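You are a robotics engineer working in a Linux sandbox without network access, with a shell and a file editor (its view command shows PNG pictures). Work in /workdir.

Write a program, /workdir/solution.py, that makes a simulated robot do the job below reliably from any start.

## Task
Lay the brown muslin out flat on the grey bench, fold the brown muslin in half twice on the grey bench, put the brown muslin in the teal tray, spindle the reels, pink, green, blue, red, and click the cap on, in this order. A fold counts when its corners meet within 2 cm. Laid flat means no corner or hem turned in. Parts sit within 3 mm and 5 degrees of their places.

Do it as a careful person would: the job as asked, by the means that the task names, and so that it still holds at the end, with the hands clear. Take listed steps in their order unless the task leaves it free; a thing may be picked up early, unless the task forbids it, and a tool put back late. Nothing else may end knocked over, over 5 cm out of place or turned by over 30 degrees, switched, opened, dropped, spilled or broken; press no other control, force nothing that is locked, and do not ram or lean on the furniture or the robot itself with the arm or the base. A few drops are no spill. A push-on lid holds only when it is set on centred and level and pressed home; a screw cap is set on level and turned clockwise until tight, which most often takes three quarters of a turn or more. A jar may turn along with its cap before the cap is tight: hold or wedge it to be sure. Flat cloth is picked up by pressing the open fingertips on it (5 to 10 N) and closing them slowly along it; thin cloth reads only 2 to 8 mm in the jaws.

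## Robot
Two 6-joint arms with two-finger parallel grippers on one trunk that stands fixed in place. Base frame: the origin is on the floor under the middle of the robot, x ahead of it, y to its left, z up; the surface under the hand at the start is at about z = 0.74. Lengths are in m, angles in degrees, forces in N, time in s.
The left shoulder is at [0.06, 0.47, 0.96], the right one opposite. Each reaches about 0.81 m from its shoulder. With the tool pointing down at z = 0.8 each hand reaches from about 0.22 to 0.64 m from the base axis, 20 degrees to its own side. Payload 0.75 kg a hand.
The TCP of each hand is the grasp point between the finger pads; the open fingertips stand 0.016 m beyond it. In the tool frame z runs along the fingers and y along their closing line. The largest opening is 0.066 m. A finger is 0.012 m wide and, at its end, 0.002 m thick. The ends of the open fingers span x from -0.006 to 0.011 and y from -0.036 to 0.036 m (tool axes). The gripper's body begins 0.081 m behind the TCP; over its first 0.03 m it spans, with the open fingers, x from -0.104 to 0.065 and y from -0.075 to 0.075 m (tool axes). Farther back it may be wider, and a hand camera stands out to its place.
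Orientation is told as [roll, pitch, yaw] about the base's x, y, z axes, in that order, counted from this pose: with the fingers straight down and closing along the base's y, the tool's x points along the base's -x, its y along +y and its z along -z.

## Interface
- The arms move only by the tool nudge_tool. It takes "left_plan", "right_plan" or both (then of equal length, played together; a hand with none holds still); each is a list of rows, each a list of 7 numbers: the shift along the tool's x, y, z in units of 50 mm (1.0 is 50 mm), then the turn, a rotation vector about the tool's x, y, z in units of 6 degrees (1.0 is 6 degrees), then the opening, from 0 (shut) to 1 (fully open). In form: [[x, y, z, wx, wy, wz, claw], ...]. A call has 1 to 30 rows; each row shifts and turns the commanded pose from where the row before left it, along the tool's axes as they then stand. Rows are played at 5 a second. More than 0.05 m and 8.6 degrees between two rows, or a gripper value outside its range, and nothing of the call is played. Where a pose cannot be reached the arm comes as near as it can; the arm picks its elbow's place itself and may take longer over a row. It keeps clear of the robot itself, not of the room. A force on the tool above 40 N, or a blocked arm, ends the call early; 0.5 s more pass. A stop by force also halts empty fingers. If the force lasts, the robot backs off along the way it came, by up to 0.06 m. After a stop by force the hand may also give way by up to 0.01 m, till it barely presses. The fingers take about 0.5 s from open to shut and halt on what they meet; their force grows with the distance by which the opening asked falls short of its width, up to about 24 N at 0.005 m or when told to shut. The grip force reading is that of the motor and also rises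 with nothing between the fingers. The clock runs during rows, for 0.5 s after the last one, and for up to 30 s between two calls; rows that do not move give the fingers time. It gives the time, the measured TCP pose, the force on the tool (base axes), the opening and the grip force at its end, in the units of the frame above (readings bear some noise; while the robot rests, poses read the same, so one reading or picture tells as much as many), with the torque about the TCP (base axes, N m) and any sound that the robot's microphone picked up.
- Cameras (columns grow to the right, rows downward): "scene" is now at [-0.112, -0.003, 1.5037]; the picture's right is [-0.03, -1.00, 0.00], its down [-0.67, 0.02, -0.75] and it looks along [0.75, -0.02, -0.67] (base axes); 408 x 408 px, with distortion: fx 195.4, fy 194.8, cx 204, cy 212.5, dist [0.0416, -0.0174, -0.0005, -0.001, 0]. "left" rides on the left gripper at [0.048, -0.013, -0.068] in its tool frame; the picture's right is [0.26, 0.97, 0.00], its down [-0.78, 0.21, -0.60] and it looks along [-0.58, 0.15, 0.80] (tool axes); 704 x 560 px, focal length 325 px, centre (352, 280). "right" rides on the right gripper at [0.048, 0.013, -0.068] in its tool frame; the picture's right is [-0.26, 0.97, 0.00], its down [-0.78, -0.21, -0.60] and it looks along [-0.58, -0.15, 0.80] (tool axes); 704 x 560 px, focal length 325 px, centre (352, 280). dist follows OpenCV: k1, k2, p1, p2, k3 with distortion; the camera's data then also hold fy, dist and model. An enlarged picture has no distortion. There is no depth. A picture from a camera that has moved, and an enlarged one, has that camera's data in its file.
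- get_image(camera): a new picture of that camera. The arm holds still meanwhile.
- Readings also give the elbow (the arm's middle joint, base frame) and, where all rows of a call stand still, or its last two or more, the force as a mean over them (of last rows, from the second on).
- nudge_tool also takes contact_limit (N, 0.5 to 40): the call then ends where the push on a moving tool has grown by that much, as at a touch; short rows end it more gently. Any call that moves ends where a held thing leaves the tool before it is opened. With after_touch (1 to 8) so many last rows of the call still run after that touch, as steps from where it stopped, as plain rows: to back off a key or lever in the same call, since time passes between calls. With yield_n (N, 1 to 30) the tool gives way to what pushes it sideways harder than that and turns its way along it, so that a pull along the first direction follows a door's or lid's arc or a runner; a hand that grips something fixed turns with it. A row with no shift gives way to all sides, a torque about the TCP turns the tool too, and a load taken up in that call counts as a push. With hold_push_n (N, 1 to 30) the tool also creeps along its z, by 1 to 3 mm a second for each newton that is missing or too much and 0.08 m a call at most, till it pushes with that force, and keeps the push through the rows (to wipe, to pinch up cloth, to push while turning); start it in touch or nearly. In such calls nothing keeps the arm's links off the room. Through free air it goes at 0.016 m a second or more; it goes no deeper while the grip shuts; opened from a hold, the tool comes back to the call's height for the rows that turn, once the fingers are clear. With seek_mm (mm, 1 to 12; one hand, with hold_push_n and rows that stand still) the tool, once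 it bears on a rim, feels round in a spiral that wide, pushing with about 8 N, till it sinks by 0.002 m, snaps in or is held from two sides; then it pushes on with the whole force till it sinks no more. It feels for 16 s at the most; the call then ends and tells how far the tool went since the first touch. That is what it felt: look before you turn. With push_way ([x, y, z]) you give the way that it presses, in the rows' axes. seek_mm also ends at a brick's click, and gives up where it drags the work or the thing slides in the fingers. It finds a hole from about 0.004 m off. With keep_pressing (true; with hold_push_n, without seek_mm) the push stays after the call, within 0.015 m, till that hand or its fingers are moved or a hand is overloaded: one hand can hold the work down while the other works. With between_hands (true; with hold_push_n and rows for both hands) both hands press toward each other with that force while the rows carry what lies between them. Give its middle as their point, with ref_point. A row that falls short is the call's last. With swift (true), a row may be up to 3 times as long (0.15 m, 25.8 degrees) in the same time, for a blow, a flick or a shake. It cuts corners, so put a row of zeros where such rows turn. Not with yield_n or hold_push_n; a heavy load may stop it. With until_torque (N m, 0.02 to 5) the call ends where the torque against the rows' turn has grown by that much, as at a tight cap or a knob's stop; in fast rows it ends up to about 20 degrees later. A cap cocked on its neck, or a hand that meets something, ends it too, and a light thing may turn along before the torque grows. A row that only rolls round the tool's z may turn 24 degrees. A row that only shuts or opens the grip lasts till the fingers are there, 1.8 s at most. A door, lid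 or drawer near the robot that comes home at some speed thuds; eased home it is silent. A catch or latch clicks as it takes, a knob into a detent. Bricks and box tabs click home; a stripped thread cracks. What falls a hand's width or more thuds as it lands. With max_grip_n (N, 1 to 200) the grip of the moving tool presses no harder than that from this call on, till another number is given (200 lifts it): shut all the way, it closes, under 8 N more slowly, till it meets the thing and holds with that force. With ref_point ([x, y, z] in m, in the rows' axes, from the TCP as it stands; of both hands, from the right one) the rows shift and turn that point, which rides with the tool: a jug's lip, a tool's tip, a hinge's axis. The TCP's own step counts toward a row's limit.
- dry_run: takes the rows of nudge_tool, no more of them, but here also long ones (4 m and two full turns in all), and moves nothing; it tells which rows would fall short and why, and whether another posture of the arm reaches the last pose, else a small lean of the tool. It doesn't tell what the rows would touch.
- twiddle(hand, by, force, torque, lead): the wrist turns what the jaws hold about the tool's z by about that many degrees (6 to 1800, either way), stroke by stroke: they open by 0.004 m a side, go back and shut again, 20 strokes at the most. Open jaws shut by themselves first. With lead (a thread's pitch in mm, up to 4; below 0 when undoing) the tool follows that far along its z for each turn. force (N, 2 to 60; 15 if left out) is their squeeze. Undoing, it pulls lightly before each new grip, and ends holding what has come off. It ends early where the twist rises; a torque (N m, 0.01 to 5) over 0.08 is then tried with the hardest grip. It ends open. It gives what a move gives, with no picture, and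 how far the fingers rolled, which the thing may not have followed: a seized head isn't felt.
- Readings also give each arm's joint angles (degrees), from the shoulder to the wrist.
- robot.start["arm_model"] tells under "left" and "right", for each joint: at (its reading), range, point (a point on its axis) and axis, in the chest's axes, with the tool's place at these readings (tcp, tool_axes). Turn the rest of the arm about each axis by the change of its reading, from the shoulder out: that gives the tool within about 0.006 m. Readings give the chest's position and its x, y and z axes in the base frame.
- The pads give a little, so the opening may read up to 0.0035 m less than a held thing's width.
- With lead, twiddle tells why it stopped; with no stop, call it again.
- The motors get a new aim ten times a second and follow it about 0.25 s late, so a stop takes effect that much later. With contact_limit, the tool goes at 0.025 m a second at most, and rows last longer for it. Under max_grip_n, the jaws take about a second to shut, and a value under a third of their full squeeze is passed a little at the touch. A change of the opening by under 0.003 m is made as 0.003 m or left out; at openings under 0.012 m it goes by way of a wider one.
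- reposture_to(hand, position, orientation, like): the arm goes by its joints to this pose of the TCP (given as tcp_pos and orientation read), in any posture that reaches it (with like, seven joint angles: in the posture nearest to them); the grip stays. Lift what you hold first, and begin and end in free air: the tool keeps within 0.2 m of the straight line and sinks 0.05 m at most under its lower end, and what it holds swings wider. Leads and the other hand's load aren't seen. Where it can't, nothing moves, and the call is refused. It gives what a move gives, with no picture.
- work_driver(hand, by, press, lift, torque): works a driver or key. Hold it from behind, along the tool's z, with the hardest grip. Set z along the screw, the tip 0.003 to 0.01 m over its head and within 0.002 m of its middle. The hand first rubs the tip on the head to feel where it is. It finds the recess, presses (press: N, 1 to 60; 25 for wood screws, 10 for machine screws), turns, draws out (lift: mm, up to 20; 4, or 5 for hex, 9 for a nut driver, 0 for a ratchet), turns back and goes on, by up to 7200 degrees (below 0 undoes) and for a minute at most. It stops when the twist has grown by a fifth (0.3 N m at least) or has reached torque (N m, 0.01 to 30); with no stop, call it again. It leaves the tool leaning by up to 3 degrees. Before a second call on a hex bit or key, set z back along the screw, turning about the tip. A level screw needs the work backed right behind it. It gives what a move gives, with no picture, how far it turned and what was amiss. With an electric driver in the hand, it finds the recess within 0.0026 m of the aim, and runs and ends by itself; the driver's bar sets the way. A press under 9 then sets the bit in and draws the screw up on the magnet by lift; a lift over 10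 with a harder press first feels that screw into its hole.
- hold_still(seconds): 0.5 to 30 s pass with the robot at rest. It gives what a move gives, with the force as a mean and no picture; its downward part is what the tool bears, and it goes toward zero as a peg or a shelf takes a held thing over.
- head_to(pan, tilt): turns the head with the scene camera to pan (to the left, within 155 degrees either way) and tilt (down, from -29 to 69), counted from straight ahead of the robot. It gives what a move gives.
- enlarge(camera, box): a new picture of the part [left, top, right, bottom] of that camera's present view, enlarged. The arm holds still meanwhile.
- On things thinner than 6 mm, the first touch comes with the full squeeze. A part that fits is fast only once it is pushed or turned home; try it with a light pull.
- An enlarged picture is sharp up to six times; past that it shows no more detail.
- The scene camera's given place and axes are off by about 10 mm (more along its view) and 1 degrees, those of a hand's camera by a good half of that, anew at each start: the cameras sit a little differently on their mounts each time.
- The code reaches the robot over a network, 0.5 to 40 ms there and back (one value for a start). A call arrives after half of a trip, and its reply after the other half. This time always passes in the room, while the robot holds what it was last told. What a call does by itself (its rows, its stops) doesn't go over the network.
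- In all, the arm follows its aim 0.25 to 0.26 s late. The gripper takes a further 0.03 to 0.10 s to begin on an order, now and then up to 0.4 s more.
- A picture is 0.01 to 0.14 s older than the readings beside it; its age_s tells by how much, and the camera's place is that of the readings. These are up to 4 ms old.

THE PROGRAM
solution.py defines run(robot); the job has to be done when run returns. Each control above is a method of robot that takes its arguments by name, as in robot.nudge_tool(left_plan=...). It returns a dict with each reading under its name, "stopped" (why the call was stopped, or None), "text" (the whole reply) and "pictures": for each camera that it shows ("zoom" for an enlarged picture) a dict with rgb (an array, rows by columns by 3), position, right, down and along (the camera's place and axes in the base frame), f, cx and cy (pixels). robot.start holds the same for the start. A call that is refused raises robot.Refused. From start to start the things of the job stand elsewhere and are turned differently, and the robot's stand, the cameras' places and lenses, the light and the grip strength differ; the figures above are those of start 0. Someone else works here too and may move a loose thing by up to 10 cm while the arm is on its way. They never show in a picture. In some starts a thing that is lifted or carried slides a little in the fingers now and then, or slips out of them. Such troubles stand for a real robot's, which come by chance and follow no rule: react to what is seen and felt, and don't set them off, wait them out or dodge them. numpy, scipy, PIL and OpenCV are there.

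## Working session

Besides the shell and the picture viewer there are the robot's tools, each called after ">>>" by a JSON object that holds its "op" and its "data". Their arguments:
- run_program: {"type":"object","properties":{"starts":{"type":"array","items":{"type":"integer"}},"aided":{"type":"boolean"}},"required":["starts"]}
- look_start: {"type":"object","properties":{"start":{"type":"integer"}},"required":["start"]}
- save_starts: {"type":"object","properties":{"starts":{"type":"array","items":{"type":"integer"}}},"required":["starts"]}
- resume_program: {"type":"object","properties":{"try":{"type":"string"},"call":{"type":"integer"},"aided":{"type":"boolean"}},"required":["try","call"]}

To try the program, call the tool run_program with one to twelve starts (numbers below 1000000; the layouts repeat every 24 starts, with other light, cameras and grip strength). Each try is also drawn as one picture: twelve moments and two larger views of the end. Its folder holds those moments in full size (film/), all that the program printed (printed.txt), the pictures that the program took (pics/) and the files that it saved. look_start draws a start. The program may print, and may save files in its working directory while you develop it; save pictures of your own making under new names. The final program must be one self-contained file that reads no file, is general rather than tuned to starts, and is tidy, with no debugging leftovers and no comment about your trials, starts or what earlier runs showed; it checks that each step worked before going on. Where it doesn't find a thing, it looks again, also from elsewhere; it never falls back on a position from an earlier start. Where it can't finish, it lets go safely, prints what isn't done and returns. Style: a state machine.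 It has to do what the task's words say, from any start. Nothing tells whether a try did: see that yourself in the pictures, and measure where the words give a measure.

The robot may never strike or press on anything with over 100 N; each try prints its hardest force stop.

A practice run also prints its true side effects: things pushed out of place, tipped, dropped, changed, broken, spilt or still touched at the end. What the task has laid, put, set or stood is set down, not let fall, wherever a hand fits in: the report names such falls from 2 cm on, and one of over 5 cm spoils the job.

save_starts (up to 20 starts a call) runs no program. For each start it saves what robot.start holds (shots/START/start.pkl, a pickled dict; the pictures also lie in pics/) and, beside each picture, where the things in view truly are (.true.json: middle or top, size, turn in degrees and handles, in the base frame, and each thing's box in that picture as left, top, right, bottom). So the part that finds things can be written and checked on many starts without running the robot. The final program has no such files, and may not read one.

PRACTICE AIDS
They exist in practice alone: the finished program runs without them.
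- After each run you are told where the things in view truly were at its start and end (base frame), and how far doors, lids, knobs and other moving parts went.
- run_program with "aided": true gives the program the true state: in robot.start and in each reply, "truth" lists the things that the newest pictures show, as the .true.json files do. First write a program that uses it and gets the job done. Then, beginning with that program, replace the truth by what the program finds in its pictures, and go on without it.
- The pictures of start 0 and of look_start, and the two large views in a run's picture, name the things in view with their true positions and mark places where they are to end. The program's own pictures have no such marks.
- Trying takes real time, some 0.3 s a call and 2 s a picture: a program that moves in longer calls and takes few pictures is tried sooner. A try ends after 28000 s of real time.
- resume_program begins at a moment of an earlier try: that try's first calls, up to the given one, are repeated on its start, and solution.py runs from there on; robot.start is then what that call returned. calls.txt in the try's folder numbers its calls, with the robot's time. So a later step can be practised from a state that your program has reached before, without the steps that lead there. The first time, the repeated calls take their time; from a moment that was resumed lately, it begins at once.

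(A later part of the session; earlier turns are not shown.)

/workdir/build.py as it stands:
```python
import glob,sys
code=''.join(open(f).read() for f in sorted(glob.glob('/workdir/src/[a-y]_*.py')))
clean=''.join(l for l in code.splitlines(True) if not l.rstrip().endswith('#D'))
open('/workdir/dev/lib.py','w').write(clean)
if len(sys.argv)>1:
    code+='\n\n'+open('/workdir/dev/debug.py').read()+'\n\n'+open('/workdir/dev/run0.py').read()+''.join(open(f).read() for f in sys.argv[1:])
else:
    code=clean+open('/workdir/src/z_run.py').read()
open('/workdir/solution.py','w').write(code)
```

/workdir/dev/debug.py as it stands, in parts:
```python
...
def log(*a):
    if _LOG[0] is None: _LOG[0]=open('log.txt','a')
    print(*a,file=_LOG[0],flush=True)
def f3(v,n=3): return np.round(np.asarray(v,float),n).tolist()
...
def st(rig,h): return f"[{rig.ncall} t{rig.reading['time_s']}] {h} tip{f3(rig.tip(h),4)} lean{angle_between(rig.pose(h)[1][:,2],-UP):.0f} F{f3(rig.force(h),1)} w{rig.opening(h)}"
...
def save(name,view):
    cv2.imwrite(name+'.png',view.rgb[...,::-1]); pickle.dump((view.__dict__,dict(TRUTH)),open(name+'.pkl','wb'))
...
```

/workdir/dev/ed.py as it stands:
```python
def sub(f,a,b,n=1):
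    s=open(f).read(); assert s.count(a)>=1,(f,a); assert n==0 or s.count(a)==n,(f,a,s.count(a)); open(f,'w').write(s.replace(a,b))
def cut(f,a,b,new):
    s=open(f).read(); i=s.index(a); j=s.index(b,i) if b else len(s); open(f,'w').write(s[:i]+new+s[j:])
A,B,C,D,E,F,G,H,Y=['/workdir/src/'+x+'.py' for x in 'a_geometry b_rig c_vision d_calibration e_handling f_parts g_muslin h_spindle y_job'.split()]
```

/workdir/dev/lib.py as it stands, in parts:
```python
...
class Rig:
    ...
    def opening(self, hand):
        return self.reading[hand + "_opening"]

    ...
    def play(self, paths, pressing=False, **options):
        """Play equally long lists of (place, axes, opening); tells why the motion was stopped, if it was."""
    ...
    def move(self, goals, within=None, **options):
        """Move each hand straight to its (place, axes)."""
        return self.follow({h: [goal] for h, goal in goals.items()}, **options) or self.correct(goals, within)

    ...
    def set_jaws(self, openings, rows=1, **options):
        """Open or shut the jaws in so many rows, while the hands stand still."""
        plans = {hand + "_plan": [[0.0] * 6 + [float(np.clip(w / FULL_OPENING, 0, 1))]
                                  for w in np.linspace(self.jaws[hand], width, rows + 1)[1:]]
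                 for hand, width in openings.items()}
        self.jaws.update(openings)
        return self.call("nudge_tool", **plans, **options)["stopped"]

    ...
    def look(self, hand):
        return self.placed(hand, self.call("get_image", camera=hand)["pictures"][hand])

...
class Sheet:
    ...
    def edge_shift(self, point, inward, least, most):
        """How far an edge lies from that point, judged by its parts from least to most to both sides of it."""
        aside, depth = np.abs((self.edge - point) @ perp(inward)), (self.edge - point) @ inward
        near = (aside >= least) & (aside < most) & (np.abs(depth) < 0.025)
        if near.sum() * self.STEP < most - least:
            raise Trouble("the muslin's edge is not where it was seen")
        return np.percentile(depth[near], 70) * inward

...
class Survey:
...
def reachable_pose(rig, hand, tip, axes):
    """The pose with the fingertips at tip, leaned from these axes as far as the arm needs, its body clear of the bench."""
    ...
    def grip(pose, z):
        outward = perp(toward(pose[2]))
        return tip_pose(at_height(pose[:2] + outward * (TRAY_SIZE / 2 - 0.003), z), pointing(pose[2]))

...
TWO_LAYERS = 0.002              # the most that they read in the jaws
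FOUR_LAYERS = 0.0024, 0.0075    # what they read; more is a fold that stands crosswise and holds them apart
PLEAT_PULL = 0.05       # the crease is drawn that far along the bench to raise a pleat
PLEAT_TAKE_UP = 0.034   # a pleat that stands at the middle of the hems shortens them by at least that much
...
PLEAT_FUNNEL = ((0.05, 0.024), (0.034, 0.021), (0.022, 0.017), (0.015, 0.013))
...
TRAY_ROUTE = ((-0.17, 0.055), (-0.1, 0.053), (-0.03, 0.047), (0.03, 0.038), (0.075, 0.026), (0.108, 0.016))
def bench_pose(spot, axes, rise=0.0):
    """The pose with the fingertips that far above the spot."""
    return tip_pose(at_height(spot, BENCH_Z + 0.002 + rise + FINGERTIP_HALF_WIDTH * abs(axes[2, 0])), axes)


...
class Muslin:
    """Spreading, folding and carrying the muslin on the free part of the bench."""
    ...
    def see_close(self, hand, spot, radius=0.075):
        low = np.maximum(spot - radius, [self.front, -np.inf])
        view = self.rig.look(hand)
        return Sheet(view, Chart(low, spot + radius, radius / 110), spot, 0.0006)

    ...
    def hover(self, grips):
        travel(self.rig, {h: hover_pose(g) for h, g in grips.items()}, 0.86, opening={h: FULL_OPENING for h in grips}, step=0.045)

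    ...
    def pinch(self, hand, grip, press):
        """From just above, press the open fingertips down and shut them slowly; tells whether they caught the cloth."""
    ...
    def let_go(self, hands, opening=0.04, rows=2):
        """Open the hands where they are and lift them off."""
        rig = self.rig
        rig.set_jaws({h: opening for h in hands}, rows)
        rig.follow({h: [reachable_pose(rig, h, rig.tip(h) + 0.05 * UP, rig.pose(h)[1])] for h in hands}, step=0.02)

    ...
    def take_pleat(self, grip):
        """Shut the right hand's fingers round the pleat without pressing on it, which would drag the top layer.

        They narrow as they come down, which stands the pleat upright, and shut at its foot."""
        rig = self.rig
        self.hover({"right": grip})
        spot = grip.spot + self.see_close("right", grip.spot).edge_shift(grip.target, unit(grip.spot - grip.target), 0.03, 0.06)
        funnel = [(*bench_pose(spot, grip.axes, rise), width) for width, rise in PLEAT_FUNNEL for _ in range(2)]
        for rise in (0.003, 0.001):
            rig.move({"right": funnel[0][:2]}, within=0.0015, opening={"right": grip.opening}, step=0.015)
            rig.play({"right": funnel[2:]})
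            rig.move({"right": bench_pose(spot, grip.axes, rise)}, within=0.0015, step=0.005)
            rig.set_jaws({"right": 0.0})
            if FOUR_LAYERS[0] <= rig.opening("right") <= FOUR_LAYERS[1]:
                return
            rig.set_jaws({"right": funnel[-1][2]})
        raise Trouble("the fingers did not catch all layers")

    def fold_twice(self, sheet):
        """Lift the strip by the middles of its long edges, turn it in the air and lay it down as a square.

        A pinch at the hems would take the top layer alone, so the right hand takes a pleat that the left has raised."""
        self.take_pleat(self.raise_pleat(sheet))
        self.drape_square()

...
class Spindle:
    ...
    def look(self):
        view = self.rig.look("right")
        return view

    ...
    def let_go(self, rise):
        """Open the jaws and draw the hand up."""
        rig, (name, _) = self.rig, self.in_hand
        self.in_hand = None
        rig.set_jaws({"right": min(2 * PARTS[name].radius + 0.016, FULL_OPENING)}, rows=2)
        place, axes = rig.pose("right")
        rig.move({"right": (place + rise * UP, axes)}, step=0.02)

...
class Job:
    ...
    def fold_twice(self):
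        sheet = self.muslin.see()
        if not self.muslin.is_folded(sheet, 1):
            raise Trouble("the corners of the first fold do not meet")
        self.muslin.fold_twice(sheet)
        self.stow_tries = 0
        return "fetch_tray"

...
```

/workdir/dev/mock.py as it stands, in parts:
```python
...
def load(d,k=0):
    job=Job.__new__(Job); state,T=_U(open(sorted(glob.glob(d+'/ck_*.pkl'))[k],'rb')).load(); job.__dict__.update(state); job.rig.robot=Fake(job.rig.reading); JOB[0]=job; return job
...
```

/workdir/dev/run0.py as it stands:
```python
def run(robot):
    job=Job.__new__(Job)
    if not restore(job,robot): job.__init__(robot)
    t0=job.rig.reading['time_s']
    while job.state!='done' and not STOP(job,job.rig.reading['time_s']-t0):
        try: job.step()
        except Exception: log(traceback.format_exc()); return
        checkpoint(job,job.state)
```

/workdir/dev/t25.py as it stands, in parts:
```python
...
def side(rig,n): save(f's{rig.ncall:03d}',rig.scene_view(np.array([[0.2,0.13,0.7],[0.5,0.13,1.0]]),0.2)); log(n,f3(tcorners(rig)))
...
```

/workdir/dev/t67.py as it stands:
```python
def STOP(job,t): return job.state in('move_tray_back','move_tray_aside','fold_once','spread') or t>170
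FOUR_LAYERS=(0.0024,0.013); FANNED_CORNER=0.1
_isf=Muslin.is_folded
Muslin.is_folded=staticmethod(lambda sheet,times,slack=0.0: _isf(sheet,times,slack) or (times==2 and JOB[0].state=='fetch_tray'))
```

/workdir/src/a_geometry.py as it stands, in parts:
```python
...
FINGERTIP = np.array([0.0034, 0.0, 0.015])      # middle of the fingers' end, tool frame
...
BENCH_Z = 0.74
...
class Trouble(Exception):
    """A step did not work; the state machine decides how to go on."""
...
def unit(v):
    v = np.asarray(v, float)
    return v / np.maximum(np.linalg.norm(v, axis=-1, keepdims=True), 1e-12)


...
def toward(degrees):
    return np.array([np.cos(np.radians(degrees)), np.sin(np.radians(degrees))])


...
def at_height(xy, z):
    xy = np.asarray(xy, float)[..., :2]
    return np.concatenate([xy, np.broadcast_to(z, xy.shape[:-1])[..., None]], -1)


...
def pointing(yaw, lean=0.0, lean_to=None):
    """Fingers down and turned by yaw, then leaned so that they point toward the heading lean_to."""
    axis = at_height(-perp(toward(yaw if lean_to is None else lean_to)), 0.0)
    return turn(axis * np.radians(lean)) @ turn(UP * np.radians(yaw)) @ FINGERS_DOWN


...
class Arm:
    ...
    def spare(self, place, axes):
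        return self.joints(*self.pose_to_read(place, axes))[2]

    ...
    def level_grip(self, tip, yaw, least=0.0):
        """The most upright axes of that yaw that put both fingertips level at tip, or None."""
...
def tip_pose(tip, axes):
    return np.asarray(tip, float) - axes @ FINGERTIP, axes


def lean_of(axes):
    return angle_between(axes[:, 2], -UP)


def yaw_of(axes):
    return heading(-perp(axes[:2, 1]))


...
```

```bash
cd /workdir; export OMP_NUM_THREADS=1; cat > /tmp/sm4.py <<'EOF'
exec(open('/workdir/dev/mock.py').read())
R='/workdir/runs/'
for run in sorted(glob.glob(R+'172_start*'))[:4]:
    job=load(run,2); m=job.muslin; rig=m.rig
    closed=np.array([m.front+0.195,min(m.right+0.088,0.03)+0.088]); tray=np.r_[closed+0.137,0]
    out=[]
    for along,up in TRAY_ROUTE:
        p=reachable_pose(rig,'left',at_height(tray[:2]+along*toward(45),BENCH_Z+up),pointing(45)); out.append((round(lean_of(p[1])),round(yaw_of(p[1])),f3(p[0][2]+(p[1]@FINGERTIP)[2]-BENCH_Z)))
    g=tip_pose(at_height(tray[:2]+(0,0.122+0.04),0.757),pointing(0))
    print(f3(m.front),f3(tray),out,rig.arms['left'].spare(*g), rig.arms['left'].level_grip(at_height(closed-0.012,BENCH_Z),45) is not None)
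EOF
python /tmp/sm4.py 2>&1 | tail
```

```text
0.279 [0.611, 0.21, 0.0] [(0, 45, 0.055), (0, 45, 0.053), (3, 45, 0.047), (9, 45, 0.038), (12, 44, 0.026), (18, 44, 0.016)] 9.0 True
0.233 [0.565, 0.255, 0.0] [(0, 45, 0.055), (0, 45, 0.053), (0, 45, 0.047), (0, 45, 0.038), (0, 45, 0.026), (3, 45, 0.016)] 9.0 True
0.234 [0.566, 0.255, 0.0] [(0, 45, 0.055), (0, 45, 0.053), (0, 45, 0.047), (0, 45, 0.038), (0, 45, 0.026), (3, 45, 0.016)] 9.0 True
0.283 [0.615, 0.208, 0.0] [(0, 45, 0.055), (0, 45, 0.053), (3, 45, 0.047), (9, 45, 0.038), (15, 44, 0.026), (21, 43, 0.016)] 9.0 True
```

>>> {"op": "resume_program", "data": {"try": "146_start12", "call": 341, "aided": true}}

```text
start 12: the program ran to its end; ended at 566 s after 19 calls; force stops 0; side effects: ck tray was pushed out of place; picture: runs/176_start12/film.png
truly, at the start (base frame, m): brown muslin middle [0.494, 0.033, 0.765], its own corners [[0.455, 0.028, 0.743], [0.511, -0.055, 0.751], [0.499, 0.109, 0.772], [0.479, 0.162, 0.741]], 17% lying open; grey bench top [0.63, 0.085, 0.74], turned -90.0 degrees; tray top [0.469, 0.299, 0.745], turned -88.0 degrees; pink lace reel middle [0.295, -0.105, 0.756], turned 167.0 degrees; green lace reel middle [0.37, -0.334, 0.756], turned 179.0 degrees; blue lace reel middle [0.344, -0.193, 0.76], turned -66.0 degrees; red lace reel middle [0.32, -0.268, 0.76], turned -90.0 degrees; wooden end cap middle [0.37, -0.09, 0.749], turned -159.0 degrees; small project board middle [0.42, -0.22, 0.744], turned -90.0 degrees; reel spindle middle [0.51, -0.195, 0.805], turned -90.0 degrees; teal tray middle [0.469, 0.299, 0.755], turned -88.0 degrees
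truly, at the end (base frame, m): brown muslin middle [0.422, 0.101, 0.743], its own corners [[0.355, -0.074, 0.748], [0.368, -0.075, 0.741], [0.329, 0.26, 0.748], [0.327, 0.267, 0.741]], 48% lying open; grey bench top [0.63, 0.085, 0.74], turned -90.0 degrees; tray top [0.367, 0.623, 0.745], turned -90.0 degrees; pink lace reel middle [0.295, -0.105, 0.756], turned 167.0 degrees; green lace reel middle [0.37, -0.334, 0.756], turned 179.0 degrees; blue lace reel middle [0.344, -0.193, 0.76], turned -66.0 degrees; red lace reel middle [0.32, -0.268, 0.76], turned -90.0 degrees; wooden end cap middle [0.37, -0.09, 0.749], turned -159.0 degrees; teal tray middle [0.367, 0.623, 0.755], turned -90.0 degrees; small project board middle [0.42, -0.22, 0.744], turned -90.0 degrees; reel spindle middle [0.51, -0.195, 0.805], turned -90.0 degrees; yellow t-shirt middle [0.593, 0.6, 0.772], its own corners (two of the hem, then the upper outer ends) [[0.514, 0.595, 0.741], [0.586, 0.603, 0.741], [0.642, 0.501, 0.741], [0.538, 0.676, 0.741]], the middle of its top edge [0.677, 0.577, 0.745], 20% lying open
```

```bash
cd /workdir; cat runs/176_start12/log.txt; grep -h "pleat" runs/17[0-5]_start12/log.txt runs/16[0-9]_start12/log.txt | head -40; grep -h "  pleat [0-9]" -A6 runs/175_start*/log.txt | grep "pleat\|laid\|TROUBLE"
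```

```text
restore /workdir/runs/146_start12/ck_0341_fold_twice.pkl 0.0002
s342 share 0.51 (0.282,-0.072 a95 c1.8 b5.0) (0.448,-0.068 a103 c1.8 b2.4) (0.463,0.281 a85 c1.3 b1.9) (0.284,0.281 a95 c0.8 b0.0)
     true [[0.285, -0.071, 0.748], [0.298, -0.073, 0.741], [0.283, 0.278, 0.748], [0.285, 0.283, 0.741]] open 0.5 top 0.756
   folded 1 [-10.0, -3.0, 3.0, 1.0] 1.01
  pressed edge [0.444, 0.106] yaw 1 [351 t552.8] left tip[0.4464, 0.1052, 0.7447] lean1 F[0.4, -2.0, 11.6] w0.0419
  shut [353 t557.8] left tip[0.4461, 0.1053, 0.7629] lean0 F[0.0, -0.8, -1.9] w0.0016
s356 share 0.5 (0.380,-0.096 a58 c8.9 b0.0) (0.522,-0.056 a102 c2.0 b2.9) (0.508,0.268 a82 c0.7 b0.0) (0.329,0.264 a95 c1.0 b0.0)
     true [[0.353, -0.075, 0.748], [0.366, -0.076, 0.741], [0.328, 0.257, 0.748], [0.326, 0.265, 0.741]] open 0.47 top 0.763
  pleat -0.011 -0.021
TROUBLE fold_twice no upright pleat has risen in the middle of the strip
== checkpoint 360 spread 566.2
  pleat 0.081
  pleat shut [367 t570.5] right tip[0.3392, 0.1062, 0.7483] lean27 F[0.5, 4.1, 0.1] w0.0026
  pleat 0.057
  pleat shut [366 t579.4] right tip[0.349, 0.0926, 0.747] lean25 F[1.3, 3.0, 5.1] w0.0029
  pleat 0.06 -0.005
  pleat shut [367 t575.9] right tip[0.3447, 0.099, 0.7481] lean27 F[2.1, 4.1, -0.5] w0.0021
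  pleat shut [379 t585.8] right tip[0.3454, 0.1005, 0.7474] lean27 F[0.9, 4.3, 6.8] w0.0027
  pleat 0.063 -0.005
  pleat shut [368 t576.5] right tip[0.3411, 0.0991, 0.7472] lean27 F[3.4, 6.8, 3.8] w0.0029
>> pinched pleat 13.0 5.0 [357 t560.3] left tip[0.4446, 0.1054, 0.7533] lean0 F[0.4, -1.5, 2.1] w0.0018
>> (0, 0.01, -15) pleat 12.0 4.0 [360 t561.7] left tip[0.443, 0.1057, 0.7493] lean15 F[-5.8, 4.6, 1.0] w0.0018
>> (0, 0.011, -30) pleat 12.0 7.0 [363 t563.0] left tip[0.4445, 0.1066, 0.7501] lean24 F[-6.4, 5.8, 1.3] w0.0018
>> (0, 0.012, -45) pleat 12.0 7.0 [366 t564.2] left tip[0.4429, 0.1047, 0.7517] lean31 F[4.5, -3.2, -0.5] w0.0018
>> (0.02, 0.012, -45) pleat 31.0 25.0 [369 t565.1] left tip[0.4639, 0.1082, 0.7496] lean30 F[-6.9, 4.9, 1.5] w0.0018
>> (0.05, 0.012, -45) pleat 53.0 45.0 [372 t566.4] left tip[0.4939, 0.1085, 0.7491] lean27 F[7.7, -5.3, -2.3] w0.0018
>> (0.05, 0.008, 0) pleat 54.0 48.0 [375 t568.2] left tip[0.4951, 0.1065, 0.7496] lean0 F[5.9, -4.3, -0.8] w0.0018
>> seeded pleat 32.0 22.0 [370 t572.8] right tip[0.2982, 0.1065, 0.7662] lean26 F[-1.6, -4.2, 1.8] w0.0018
>> released pleat 32.0 22.0 [374 t574.7] right tip[0.3176, 0.1053, 0.7867] lean25 F[-1.5, -7.8, 0.6] w0.0498
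>> 0.025 pleat 45.0 34.0 [377 t575.9] right tip[0.3178, 0.1053, 0.787] lean25 F[-2.3, -6.7, 0.8] w0.0498
>> 0.045 pleat 59.0 47.0 [380 t577.2] right tip[0.3178, 0.1054, 0.7869] lean25 F[-1.7, -7.0, 1.1] w0.0498
>> seeded pleat 17.0 10.0 [369 t578.3] right tip[0.2979, 0.1083, 0.7604] lean26 F[-1.9, -4.1, 0.4] w0.0659
>> released pleat 17.0 10.0 [373 t580.5] right tip[0.3179, 0.1027, 0.7813] lean25 F[-0.5, -0.3, -0.9] w0.0502
>> 0.025 pleat 36.0 27.0 [376 t581.8] right tip[0.3179, 0.1029, 0.7817] lean25 F[0.1, -0.2, -0.5] w0.0502
>> 0.045 pleat 46.0 39.0 [379 t583.0] right tip[0.3181, 0.1029, 0.7821] lean25 F[-0.8, -1.2, -0.8] w0.0502
>> down pleat 49.0 31.0 [-161.0, -163.0, 142.0, 158.0] [370 t573.9] right tip[0.2995, 0.1055, 0.7478] lean25 F[-1.7, -6.9, 1.4] w0.0162
>> shut pleat 68.0 38.0 [-161.0, -158.0, 122.0, 156.0] [373 t579.5] right tip[0.3012, 0.1057, 0.7476] lean26 F[0.2, 3.3, 4.2] w0.0032
>> pulled pleat 79.0 58.0 [-143.0, -147.0, 130.0, 147.0] [369 t578.8] right tip[0.3309, 0.1062, 0.7667] lean25 F[-2.5, -6.6, 0.9] w0.0029
>> down pleat 78.0 58.0 [-142.0, -145.0, 132.0, 149.0] [377 t584.6] right tip[0.3311, 0.1036, 0.7514] lean26 F[-3.0, -6.6, 0.9] w0.0109
>> shut pleat 86.0 65.0 [-142.0, -145.0, 124.0, 142.0] [380 t590.2] right tip[0.3312, 0.1038, 0.7511] lean25 F[-1.4, -4.7, 1.7] w0.0037
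>> pulled pleat 60.0 43.0 [-152.0, -150.0, 140.0, 159.0] [369 t578.2] right tip[0.3273, 0.1083, 0.7718] lean26 F[-2.2, -7.3, 1.4] w0.0018
>> down pleat 59.0 40.0 [-151.0, -149.0, 142.0, 163.0] [377 t583.6] right tip[0.3261, 0.103, 0.749] lean25 F[2.7, 10.1, -0.9] w0.0109
>> shut pleat 62.0 43.0 [-153.0, -150.0, 136.0, 158.0] [380 t584.6] right tip[0.327, 0.1025, 0.7515] lean25 F[-1.8, -1.4, -1.5] w0.0018
  pleat 0.046
>> no upright pleat has risen in the middle of the strip
  pleat 0.104
  pleat 0.072
  pleat 0.034
>> no upright pleat has risen in the middle of the strip
  pleat 0.049
  pleat 0.066
  pleat 0.051 -0.002
  pleat shut [247 t373.0] right tip[0.3508, 0.0624, 0.7475] lean24 F[-0.3, 0.4, 0.0] w0.0032
   laid [-5.0, -7.0, 3.0] [-2.0, 5.0, 1.0] [3.0, -4.0, 15.0] low [0.336, -0.033] [0.336, -0.033] [0.336, -0.033] top 0.756
  pleat 0.056 -0.003
  pleat shut [201 t329.0] right tip[0.3514, 0.0559, 0.7465] lean24 F[-1.6, -5.4, 2.5] w0.0034
   laid [-3.0, 0.0, 1.0] [-2.0, 7.0, 0.0] [-1.0, 1.0, 10.0] low [0.333, -0.032] [0.333, -0.032] [0.333, -0.032] top 0.752
  pleat 0.05 -0.001
  pleat shut [218 t334.9] right tip[0.3517, 0.0585, 0.7468] lean24 F[-1.6, -2.2, 5.1] w0.0035
   laid [-2.0, -2.0, 3.0] [-1.0, 5.0, 0.0] [-1.0, -5.0, 6.0] low [0.33, -0.033] [0.33, -0.033] [0.33, -0.033] top 0.753
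  pleat 0.046 -0.001
  pleat shut [206 t317.7] right tip[0.3585, 0.0566, 0.7465] lean24 F[-1.7, -4.3, 3.9] w0.0112
  pleat shut [217 t327.9] right tip[0.3576, 0.0556, 0.7464] lean24 F[2.2, 3.3, -0.1] w0.0
TROUBLE fold_twice the fingers did not catch all layers
  pleat 0.046 -0.001
  pleat shut [280 t428.9] right tip[0.3381, 0.1049, 0.7473] lean27 F[2.7, 8.0, 0.2] w0.0031
   laid [-1.0, -6.0, 4.0] [6.0, -2.0, 0.0] [-3.0, -2.0, 3.0] low [0.289, -0.028] [0.289, -0.028] [0.289, -0.028] top 0.753
  pleat 0.045 -0.001
  pleat shut [204 t311.5] right tip[0.3362, 0.1113, 0.7473] lean29 F[-0.7, -4.7, 2.1] w0.0034
   laid [-5.0, 1.0, 2.0] [-0.0, 8.0, 1.0] [-2.0, 4.0, 11.0] low [0.291, -0.036] [0.291, -0.036] [0.291, -0.036] top 0.753
  pleat 0.041 -0.001
  pleat shut [258 t417.2] right tip[0.3397, 0.1129, 0.749] lean29 F[-0.6, -0.5, 9.6] w0.0076
  pleat shut [271 t427.2] right tip[0.3419, 0.1113, 0.7481] lean29 F[2.3, -0.7, 16.2] w0.0
TROUBLE fold_twice the fingers did not catch all layers
  pleat 0.045 -0.001
  pleat shut [347 t560.4] right tip[0.3371, 0.1139, 0.7502] lean29 F[0.1, 2.0, -0.8] w0.0074
   laid [64.0, -125.0, 3.0] [65.0, -112.0, 3.0] [3.0, 26.0, -2.0] low [0.216, 0.099] [0.216, 0.099] [0.216, 0.099] top 0.773
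  pleat 0.052 -0.001
  pleat shut [296 t507.7] right tip[0.34, 0.1082, 0.748] lean29 F[2.4, 3.9, 3.6] w0.0065
   laid [10.0, -13.0, 5.0] [-1.0, -3.0, 1.0] [16.0, -12.0, -2.0] low [0.275, -0.016] [0.275, -0.016] [0.275, -0.016] top 0.764
```

>>> {"op": "resume_program", "data": {"try": "146_start12", "call": 341, "aided": true}}

```text
start 12: the program ran to its end; ended at 569 s after 18 calls; force stops 0; side effects: ck tray was pushed out of place; picture: runs/177_start12/film.png
truly, at the start (base frame, m): brown muslin middle [0.494, 0.033, 0.765], its own corners [[0.455, 0.028, 0.743], [0.511, -0.055, 0.751], [0.499, 0.109, 0.772], [0.479, 0.162, 0.741]], 17% lying open; grey bench top [0.63, 0.085, 0.74], turned -90.0 degrees; tray top [0.469, 0.299, 0.745], turned -88.0 degrees; pink lace reel middle [0.295, -0.105, 0.756], turned 167.0 degrees; green lace reel middle [0.37, -0.334, 0.756], turned 179.0 degrees; blue lace reel middle [0.344, -0.193, 0.76], turned -66.0 degrees; red lace reel middle [0.32, -0.268, 0.76], turned -90.0 degrees; wooden end cap middle [0.37, -0.09, 0.749], turned -159.0 degrees; small project board middle [0.42, -0.22, 0.744], turned -90.0 degrees; reel spindle middle [0.51, -0.195, 0.805], turned -90.0 degrees; teal tray middle [0.469, 0.299, 0.755], turned -88.0 degrees
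truly, at the end (base frame, m): brown muslin middle [0.417, 0.1, 0.744], its own corners [[0.336, -0.054, 0.748], [0.349, -0.057, 0.741], [0.319, 0.242, 0.748], [0.317, 0.249, 0.741]], 45% lying open; grey bench top [0.63, 0.085, 0.74], turned -90.0 degrees; tray top [0.367, 0.623, 0.745], turned -90.0 degrees; pink lace reel middle [0.295, -0.105, 0.756], turned 167.0 degrees; green lace reel middle [0.37, -0.334, 0.756], turned 179.0 degrees; blue lace reel middle [0.344, -0.193, 0.76], turned -66.0 degrees; red lace reel middle [0.32, -0.268, 0.76], turned -90.0 degrees; wooden end cap middle [0.37, -0.09, 0.749], turned -159.0 degrees; teal tray middle [0.367, 0.623, 0.755], turned -90.0 degrees; small project board middle [0.42, -0.22, 0.744], turned -90.0 degrees; reel spindle middle [0.51, -0.195, 0.805], turned -90.0 degrees; yellow t-shirt middle [0.593, 0.6, 0.772], its own corners (two of the hem, then the upper outer ends) [[0.514, 0.595, 0.741], [0.586, 0.603, 0.741], [0.642, 0.501, 0.741], [0.538, 0.676, 0.741]], the middle of its top edge [0.677, 0.577, 0.745], 20% lying open
```

```bash
cd /workdir; cat runs/177_start12/log.txt; python - <<'EOF'
import cv2,numpy as np
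a=[cv2.imread(f'/workdir/runs/{r}_start12/s356.png') if __import__('os').path.exists(f'/workdir/runs/{r}_start12/s356.png') else cv2.imread(sorted(__import__('glob').glob(f'/workdir/runs/{r}_start12/s3*.png'))[1]) for r in (174,176,177)]
cv2.imwrite('/workdir/view/a.png',np.hstack([cv2.resize(x,(520,520)) for x in a]))
EOF
```

```text
restore /workdir/runs/146_start12/ck_0341_fold_twice.pkl 0.0002
s342 share 0.51 (0.282,-0.072 a95 c1.8 b5.0) (0.448,-0.068 a103 c1.8 b2.4) (0.463,0.281 a85 c1.3 b1.9) (0.284,0.281 a95 c0.8 b0.0)
     true [[0.285, -0.071, 0.748], [0.298, -0.073, 0.741], [0.283, 0.278, 0.748], [0.285, 0.283, 0.741]] open 0.5 top 0.756
   folded 1 [-10.0, -3.0, 3.0, 1.0] 1.01
  pressed edge [0.444, 0.106] yaw 1 [350 t551.8] left tip[0.4446, 0.1075, 0.7443] lean0 F[-3.0, 1.3, 8.5] w0.0419
  shut [352 t560.6] left tip[0.4442, 0.1056, 0.7616] lean0 F[0.5, -1.0, -2.1] w0.0018
s355 share 0.47 (0.333,-0.056 a96 c1.7 b4.6) (0.506,-0.056 a104 c1.9 b2.7) (0.496,0.269 a84 c0.6 b2.3) (0.319,0.246 a98 c0.6 b0.0)
     true [[0.334, -0.055, 0.748], [0.347, -0.058, 0.741], [0.317, 0.241, 0.748], [0.315, 0.248, 0.741]] open 0.44 top 0.772
  pleat 0.05 -0.009
TROUBLE fold_twice no upright pleat has risen in the middle of the strip
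== checkpoint 359 spread 569.3
```

View /workdir/view/a.png

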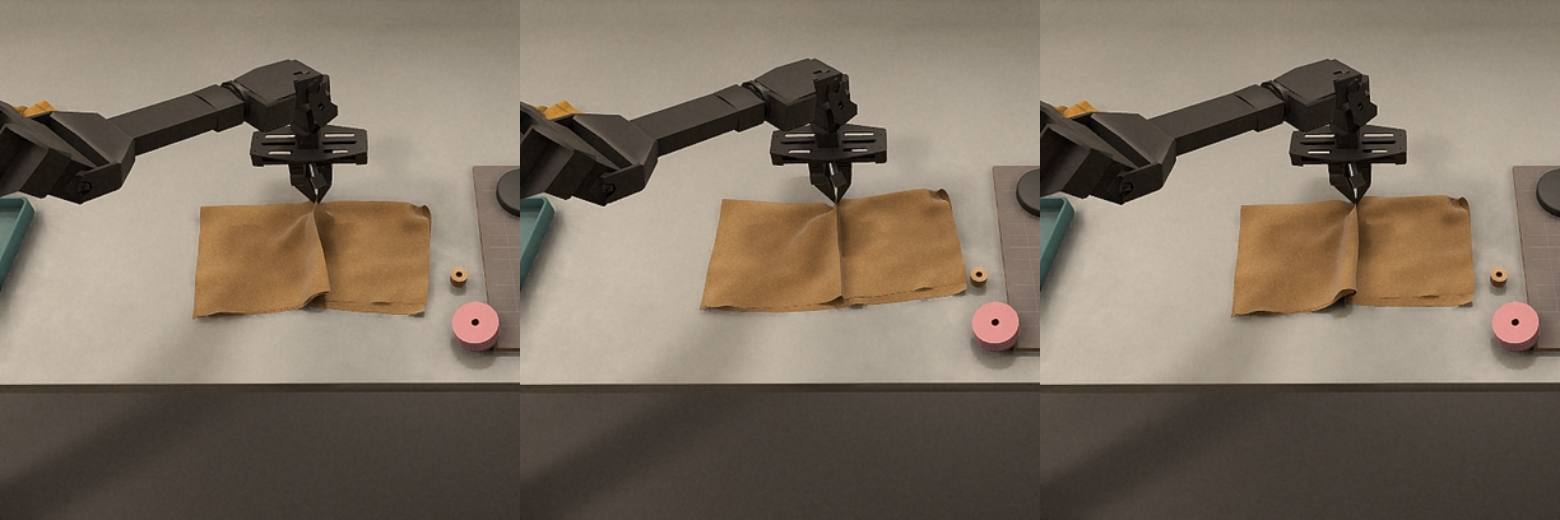

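```bash
cd /workdir; cat >> dev/t67.py <<'EOF'
PLEAT_OFF_MIDDLE=0.03; PLEAT_TAKE_UP=-0.02
EOF
python build.py dev/t67.py
```

```text
(no output)
```

>>> {"op": "resume_program", "data": {"try": "146_start12", "call": 341, "aided": true}}

```text
start 12: the program ran to its end; ended at 600 s after 48 calls; force stops 0; side effects: ck tray was pushed out of place; picture: runs/178_start12/film.png
truly, at the start (base frame, m): brown muslin middle [0.494, 0.033, 0.765], its own corners [[0.455, 0.028, 0.743], [0.511, -0.055, 0.751], [0.499, 0.109, 0.772], [0.479, 0.162, 0.741]], 17% lying open; grey bench top [0.63, 0.085, 0.74], turned -90.0 degrees; tray top [0.469, 0.299, 0.745], turned -88.0 degrees; pink lace reel middle [0.295, -0.105, 0.756], turned 167.0 degrees; green lace reel middle [0.37, -0.334, 0.756], turned 179.0 degrees; blue lace reel middle [0.344, -0.193, 0.76], turned -66.0 degrees; red lace reel middle [0.32, -0.268, 0.76], turned -90.0 degrees; wooden end cap middle [0.37, -0.09, 0.749], turned -159.0 degrees; small project board middle [0.42, -0.22, 0.744], turned -90.0 degrees; reel spindle middle [0.51, -0.195, 0.805], turned -90.0 degrees; teal tray middle [0.469, 0.299, 0.755], turned -88.0 degrees
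truly, at the end (base frame, m): brown muslin middle [0.414, 0.096, 0.743], its own corners [[0.347, -0.067, 0.748], [0.36, -0.069, 0.741], [0.31, 0.237, 0.748], [0.307, 0.244, 0.741]], 45% lying open; grey bench top [0.63, 0.085, 0.74], turned -90.0 degrees; tray top [0.367, 0.623, 0.745], turned -90.0 degrees; pink lace reel middle [0.295, -0.105, 0.756], turned 167.0 degrees; green lace reel middle [0.37, -0.334, 0.756], turned 179.0 degrees; blue lace reel middle [0.344, -0.193, 0.76], turned -66.0 degrees; red lace reel middle [0.32, -0.268, 0.76], turned -90.0 degrees; wooden end cap middle [0.37, -0.09, 0.749], turned -159.0 degrees; teal tray middle [0.367, 0.623, 0.755], turned -90.0 degrees; small project board middle [0.42, -0.22, 0.744], turned -90.0 degrees; reel spindle middle [0.51, -0.195, 0.805], turned -90.0 degrees; yellow t-shirt middle [0.593, 0.6, 0.772], its own corners (two of the hem, then the upper outer ends) [[0.514, 0.595, 0.741], [0.586, 0.603, 0.741], [0.642, 0.501, 0.741], [0.538, 0.676, 0.741]], the middle of its top edge [0.677, 0.577, 0.745], 20% lying open
```

```bash
cd /workdir; cat runs/178_start12/log.txt
```

```text
restore /workdir/runs/146_start12/ck_0341_fold_twice.pkl 0.0002
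s342 share 0.51 (0.282,-0.072 a95 c1.8 b5.0) (0.448,-0.068 a103 c1.8 b2.4) (0.463,0.281 a85 c1.3 b1.9) (0.284,0.281 a95 c0.8 b0.0)
     true [[0.285, -0.071, 0.748], [0.298, -0.073, 0.741], [0.283, 0.278, 0.748], [0.285, 0.283, 0.741]] open 0.5 top 0.756
   folded 1 [-10.0, -3.0, 3.0, 1.0] 1.01
  pressed edge [0.444, 0.106] yaw 1 [350 t552.4] left tip[0.4439, 0.1079, 0.7442] lean0 F[-1.1, -0.3, 8.6] w0.0419
  shut [352 t561.5] left tip[0.4428, 0.1072, 0.7616] lean1 F[0.5, -0.8, -2.5] w0.0078
s355 share 0.47 (0.323,-0.053 a95 c1.6 b5.8) (0.498,-0.056 a102 c1.8 b3.3) (0.496,0.272 a80 c0.8 b3.2) (0.316,0.252 a96 c1.0 b0.0)
     true [[0.326, -0.053, 0.748], [0.339, -0.055, 0.741], [0.316, 0.247, 0.748], [0.314, 0.254, 0.741]] open 0.45 top 0.766
  pleat 0.047 -0.005
  pleat shut [369 t577.5] right tip[0.3407, 0.1014, 0.7484] lean28 F[-0.3, -1.3, 6.7] w0.0
  pleat shut [382 t588.3] right tip[0.3398, 0.0999, 0.7478] lean27 F[-0.6, -2.1, 7.4] w0.0
TROUBLE fold_twice the fingers did not catch all layers
== checkpoint 389 spread 600.0
```

```bash
cd /workdir; ls runs/178_start12/*.png; python - <<'EOF'
import cv2,numpy as np,glob
fs=sorted(glob.glob('/workdir/runs/178_start12/[sgh]3*.png'),key=lambda f:f.split('/')[-1][1:])
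print([f.split('/')[-1] for f in fs])
fs=fs[2:]
ims=[cv2.resize(cv2.imread(f),(440,350)) for f in fs][:8]
while len(ims)<8: ims.append(np.zeros_like(ims[0]))
cv2.imwrite('/workdir/view/a.png',np.vstack([np.hstack(ims[:4]),np.hstack(ims[4:])]))
EOF
```

```text
runs/178_start12/film.png
runs/178_start12/g352.png
runs/178_start12/g362.png
runs/178_start12/g369.png
runs/178_start12/g375.png
runs/178_start12/g382.png
runs/178_start12/h344.png
runs/178_start12/h357.png
runs/178_start12/s342.png
runs/178_start12/s355.png
['s342.png', 'h344.png', 'g352.png', 's355.png', 'h357.png', 'g362.png', 'g369.png', 'g375.png', 'g382.png']
```

View /workdir/view/a.png

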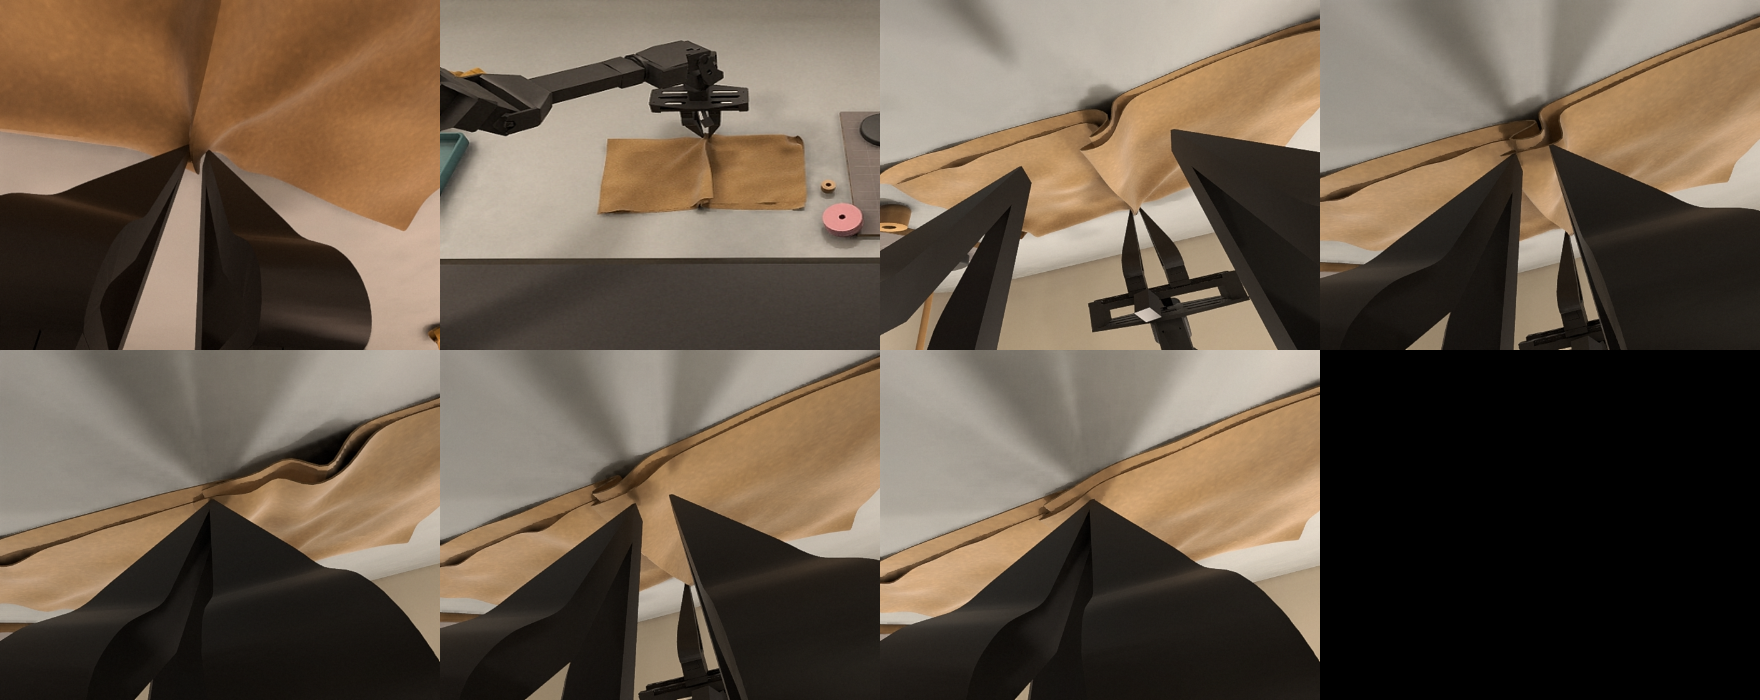

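```bash
cd /workdir; cat > /tmp/k2.py <<'EOF'
exec(open('/workdir/dev/ed.py').read())
cut(G,'''        They narrow as they come down, which stands''','''    def fold_twice(self, sheet):''','''        They narrow as they come down, which stands the pleat upright, and shut at its foot. Where a fold stands crosswise
        and holds them apart, they tip it over from the side."""
        rig = self.rig
        self.hover({"right": grip})
        spot = grip.spot + self.see_close("right", grip.spot).edge_shift(grip.target, unit(grip.spot - grip.target), 0.03, 0.06)
        funnel = [(*bench_pose(spot, grip.axes, rise), width) for width, rise in PLEAT_FUNNEL for _ in range(2)]
        rig.move({"right": funnel[0][:2]}, within=0.0015, opening={"right": grip.opening}, step=0.015)
        rig.play({"right": funnel[2:]})
        save(f'g{rig.ncall:03d}', rig.look("right"))  #D
        for aside in (0.0, 0.004, -0.004):
            if rig.jaws["right"] == 0:
                rig.set_jaws({"right": max(rig.opening("right") + 0.005, 0.0125)})
            rig.move({"right": bench_pose(spot + aside * grip.axes[:2, 1], grip.axes, 0.003)}, within=0.0015, step=0.005)
            rig.set_jaws({"right": 0.0}, rows=4)
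            log('  pleat shut', st(rig, "right")); save(f'g{rig.ncall:03d}', rig.look("right"))  #D
            if rig.opening("right") < CROSSWISE:
                break
        if not FOUR_LAYERS[0] <= rig.opening("right") <= FOUR_LAYERS[1]:
            raise Trouble("the fingers did not catch all layers")

''')
sub(G,'''FOUR_LAYERS = 0.0024, 0.0075    # what they read; more is a fold that stands crosswise and holds them apart
''','''FOUR_LAYERS = 0.0024, 0.007     # the least and the most that they read
CROSSWISE = 0.005               # from here on, a fold holds the jaws apart
''')
EOF
python /tmp/k2.py; cat >> dev/t67.py <<'EOF'
_tp=Muslin.take_pleat
def _take(self,grip):
    try: _tp(self,grip)
    except Trouble:
        self.let_go(['right'],0.03)
        self.pinch('right',grip._replace(opening=0.05),7.0)
Muslin.take_pleat=_take
EOF
python build.py dev/t67.py; python dev/names.py
```

```text
UNUSED _copy
UNUSED persistent_id
UNUSED persistent_load
UNUSED reducer_override
```

>>> {"op": "resume_program", "data": {"try": "146_start12", "call": 341, "aided": true}}

```text
start 12: the program ran to its end; ended at 685 s after 103 calls; force stops 0; side effects: ck tray was pushed out of place; picture: runs/179_start12/film.png
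truly, at the start (base frame, m): brown muslin middle [0.494, 0.033, 0.765], its own corners [[0.455, 0.028, 0.743], [0.511, -0.055, 0.751], [0.499, 0.109, 0.772], [0.479, 0.162, 0.741]], 17% lying open; grey bench top [0.63, 0.085, 0.74], turned -90.0 degrees; tray top [0.469, 0.299, 0.745], turned -88.0 degrees; pink lace reel middle [0.295, -0.105, 0.756], turned 167.0 degrees; green lace reel middle [0.37, -0.334, 0.756], turned 179.0 degrees; blue lace reel middle [0.344, -0.193, 0.76], turned -66.0 degrees; red lace reel middle [0.32, -0.268, 0.76], turned -90.0 degrees; wooden end cap middle [0.37, -0.09, 0.749], turned -159.0 degrees; small project board middle [0.42, -0.22, 0.744], turned -90.0 degrees; reel spindle middle [0.51, -0.195, 0.805], turned -90.0 degrees; teal tray middle [0.469, 0.299, 0.755], turned -88.0 degrees
truly, at the end (base frame, m): brown muslin middle [0.56, 0.242, 0.749], its own corners [[0.455, 0.191, 0.746], [0.458, 0.187, 0.746], [0.484, 0.144, 0.751], [0.483, 0.142, 0.746]], 27% lying open; grey bench top [0.63, 0.085, 0.74], turned -90.0 degrees; tray top [0.564, 0.26, 0.745], turned -90.0 degrees; pink lace reel middle [0.295, -0.105, 0.756], turned 167.0 degrees; green lace reel middle [0.37, -0.334, 0.756], turned 179.0 degrees; blue lace reel middle [0.344, -0.193, 0.76], turned -66.0 degrees; red lace reel middle [0.32, -0.268, 0.76], turned -90.0 degrees; small project board middle [0.42, -0.22, 0.744], turned -90.0 degrees; reel spindle middle [0.51, -0.195, 0.805], turned -90.0 degrees; yellow t-shirt middle [0.593, 0.6, 0.772], its own corners (two of the hem, then the upper outer ends) [[0.514, 0.595, 0.741], [0.586, 0.603, 0.741], [0.642, 0.501, 0.741], [0.538, 0.676, 0.741]], the middle of its top edge [0.677,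 0.577, 0.745], 20% lying open
```

```bash
cd /workdir; cat runs/179_start12/log.txt
```

```text
restore /workdir/runs/146_start12/ck_0341_fold_twice.pkl 0.0002
s342 share 0.51 (0.282,-0.072 a95 c1.8 b5.0) (0.448,-0.068 a103 c1.8 b2.4) (0.463,0.281 a85 c1.3 b1.9) (0.284,0.281 a95 c0.8 b0.0)
     true [[0.285, -0.071, 0.748], [0.298, -0.073, 0.741], [0.283, 0.278, 0.748], [0.285, 0.283, 0.741]] open 0.5 top 0.756
   folded 1 [-10.0, -3.0, 3.0, 1.0] 1.01
  pressed edge [0.444, 0.106] yaw 1 [350 t551.9] left tip[0.4455, 0.1055, 0.7444] lean1 F[-1.7, 0.4, 9.1] w0.0418
  shut [352 t556.7] left tip[0.4452, 0.1058, 0.7601] lean0 F[-0.1, -0.4, -2.2] w0.0016
s355 share 0.47 (0.329,-0.056 a94 c2.0 b5.7) (0.504,-0.056 a102 c1.9 b2.9) (0.495,0.270 a84 c0.6 b2.5) (0.317,0.248 a98 c0.5 b0.0)
     true [[0.332, -0.055, 0.748], [0.345, -0.057, 0.741], [0.315, 0.243, 0.748], [0.314, 0.249, 0.741]] open 0.45 top 0.769
  pleat 0.048 -0.009
  pleat shut [366 t580.5] right tip[0.3454, 0.0982, 0.751] lean26 F[-2.4, -5.3, 7.3] w0.0075
   REACH right -1.9 [0.341, 0.1, 0.762]
   REACH right -1.9 [0.341, 0.1, 0.762]
  pleat shut [371 t584.5] right tip[0.3451, 0.1012, 0.7495] lean26 F[-1.9, -3.7, 10.4] w0.0061
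  pleat shut [379 t591.4] right tip[0.3439, 0.0936, 0.7483] lean25 F[-3.5, -5.8, 9.4] w0.004
   ridge [-13.0, 3.0, 7.0] [-2.0, 3.0, -5.0] low [0.346, -0.056] [0.312, 0.234] top 0.766
== checkpoint 381 gripped2 591.4
   lifted [27.0, -15.0, -29.0] [39.0, -5.0, -22.0] [-2.0, -5.0, 0.0] low [0.353, 0.089] [0.353, 0.089] [0.353, 0.089] top 0.952
  lifted w 0.0016 0.0034 [0.143, 0.015, 0.013]
   laid [-28.0, 44.0, 6.0] [-16.0, 52.0, 6.0] [-1.0, -2.0, -3.0] low [0.262, -0.064] [0.262, -0.064] [0.262, -0.064] top 0.764
== checkpoint 391 fetch_tray 616.6
s392 share 0.28 (0.269,-0.065 a112 c5.8 b0.0) (0.427,-0.060 a92 c0.8 b5.6) (0.422,0.119 a112 c4.2 b4.7) (0.269,0.149 a99 c1.5 b2.1)
     true [[0.234, -0.02, 0.75], [0.246, -0.012, 0.75], [0.262, -0.064, 0.744], [0.261, -0.066, 0.741]] open 0.28 top 0.764
   folded 2 [-19.0, 3.0, -20.0, 38.0] 1.13
  tray [0.365, 0.621, 0.572] true [0.366, 0.622, 0.755]
  tray gripped [399 t624.5] left tip[0.3641, 0.7438, 0.7581] lean0 F[1.4, 2.0, 2.1] w0.0046
== checkpoint 404 fetch_tray 637.2
s405 share 0.28 (0.271,-0.065 a115 c5.5 b0.0) (0.427,-0.060 a92 c0.6 b5.4) (0.423,0.119 a111 c4.1 b5.2) (0.269,0.149 a99 c1.5 b0.0)
     true [[0.234, -0.02, 0.75], [0.246, -0.012, 0.75], [0.262, -0.064, 0.744], [0.261, -0.066, 0.741]] open 0.28 top 0.764
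   folded 2 [-21.0, 3.0, -20.0, 38.0] 1.13
  tray [0.555, 0.239, 0.78] true [0.559, 0.241, 0.755]
  tray gripped [412 t645.4] left tip[0.5554, 0.3619, 0.7579] lean0 F[-1.9, 0.6, 1.9] w0.0046
== checkpoint 417 fetch_tray 652.9
s418 share 0.28 (0.270,-0.065 a113 c5.8 b0.0) (0.427,-0.060 a92 c1.0 b5.4) (0.423,0.119 a111 c4.1 b5.1) (0.269,0.149 a99 c1.4 b1.8)
     true [[0.234, -0.02, 0.75], [0.246, -0.012, 0.75], [0.262, -0.064, 0.744], [0.261, -0.066, 0.741]] open 0.28 top 0.764
   folded 2 [-19.0, 2.0, -19.0, 38.0] 1.13
  tray [0.56, 0.257, 0.127] true [0.562, 0.259, 0.755]
== checkpoint 419 stow 652.9
s420 share 0.28 (0.270,-0.065 a113 c5.8 b0.0) (0.427,-0.060 a92 c1.0 b5.5) (0.423,0.119 a111 c4.1 b5.2) (0.269,0.149 a99 c1.5 b2.1)
     true [[0.234, -0.02, 0.75], [0.246, -0.012, 0.75], [0.262, -0.064, 0.744], [0.261, -0.066, 0.741]] open 0.28 top 0.764
  pressed across [0.411, 0.111] yaw 45 [428 t662.5] left tip[0.4104, 0.1117, 0.7431] lean0 F[-1.4, 0.1, 10.6] w0.065
   STOP 429 stopped in row 6 (left hand): the held thing left the tool; the commanded pose is now the measured one
  shut [431 t672.8] left tip[0.4129, 0.1093, 0.7571] lean0 F[0.0, -1.1, -2.5] w0.0018
   closed [-25.0, 46.0, 8.0] [-13.0, 54.0, 6.0] [-1.0, -2.0, -3.0] low [0.259, -0.061] [0.259, -0.061] [0.259, -0.061] top 0.783
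   rim [-25.0, 46.0, 8.0] [-13.0, 54.0, 6.0] [-0.0, -2.0, -3.0] low [0.346, 0.02] [0.346, 0.02] [0.346, 0.02] top 0.822
   in [-29.0, 47.0, -5.0] [-26.0, 43.0, -5.0] [-1.0, -2.0, -5.0] low [0.482, 0.143] [0.482, 0.143] [0.482, 0.143] top 0.775
   laid [-29.0, 47.0, -5.0] [-26.0, 43.0, -5.0] [-1.0, -2.0, -5.0] low [0.482, 0.143] [0.482, 0.143] [0.482, 0.143] top 0.773
== checkpoint 442 check_tray 684.8
  tray [0.56, 0.257, 0.12] true [0.562, 0.259, 0.755]
s444 share 0.29 (0.491,0.145 a115 c6.3 b0.0) (0.651,0.151 a96 c0.8 b5.2) (0.667,0.329 a86 c2.7 b5.7) (0.509,0.357 a107 c5.4 b0.0)
     true [[0.453, 0.19, 0.746], [0.456, 0.186, 0.746], [0.482, 0.143, 0.751], [0.481, 0.141, 0.746]] open 0.27 top 0.773
   folded 2 [-16.0, 3.0, -15.0, 37.0] 1.15
== checkpoint 444 move_tray_aside 684.8
```

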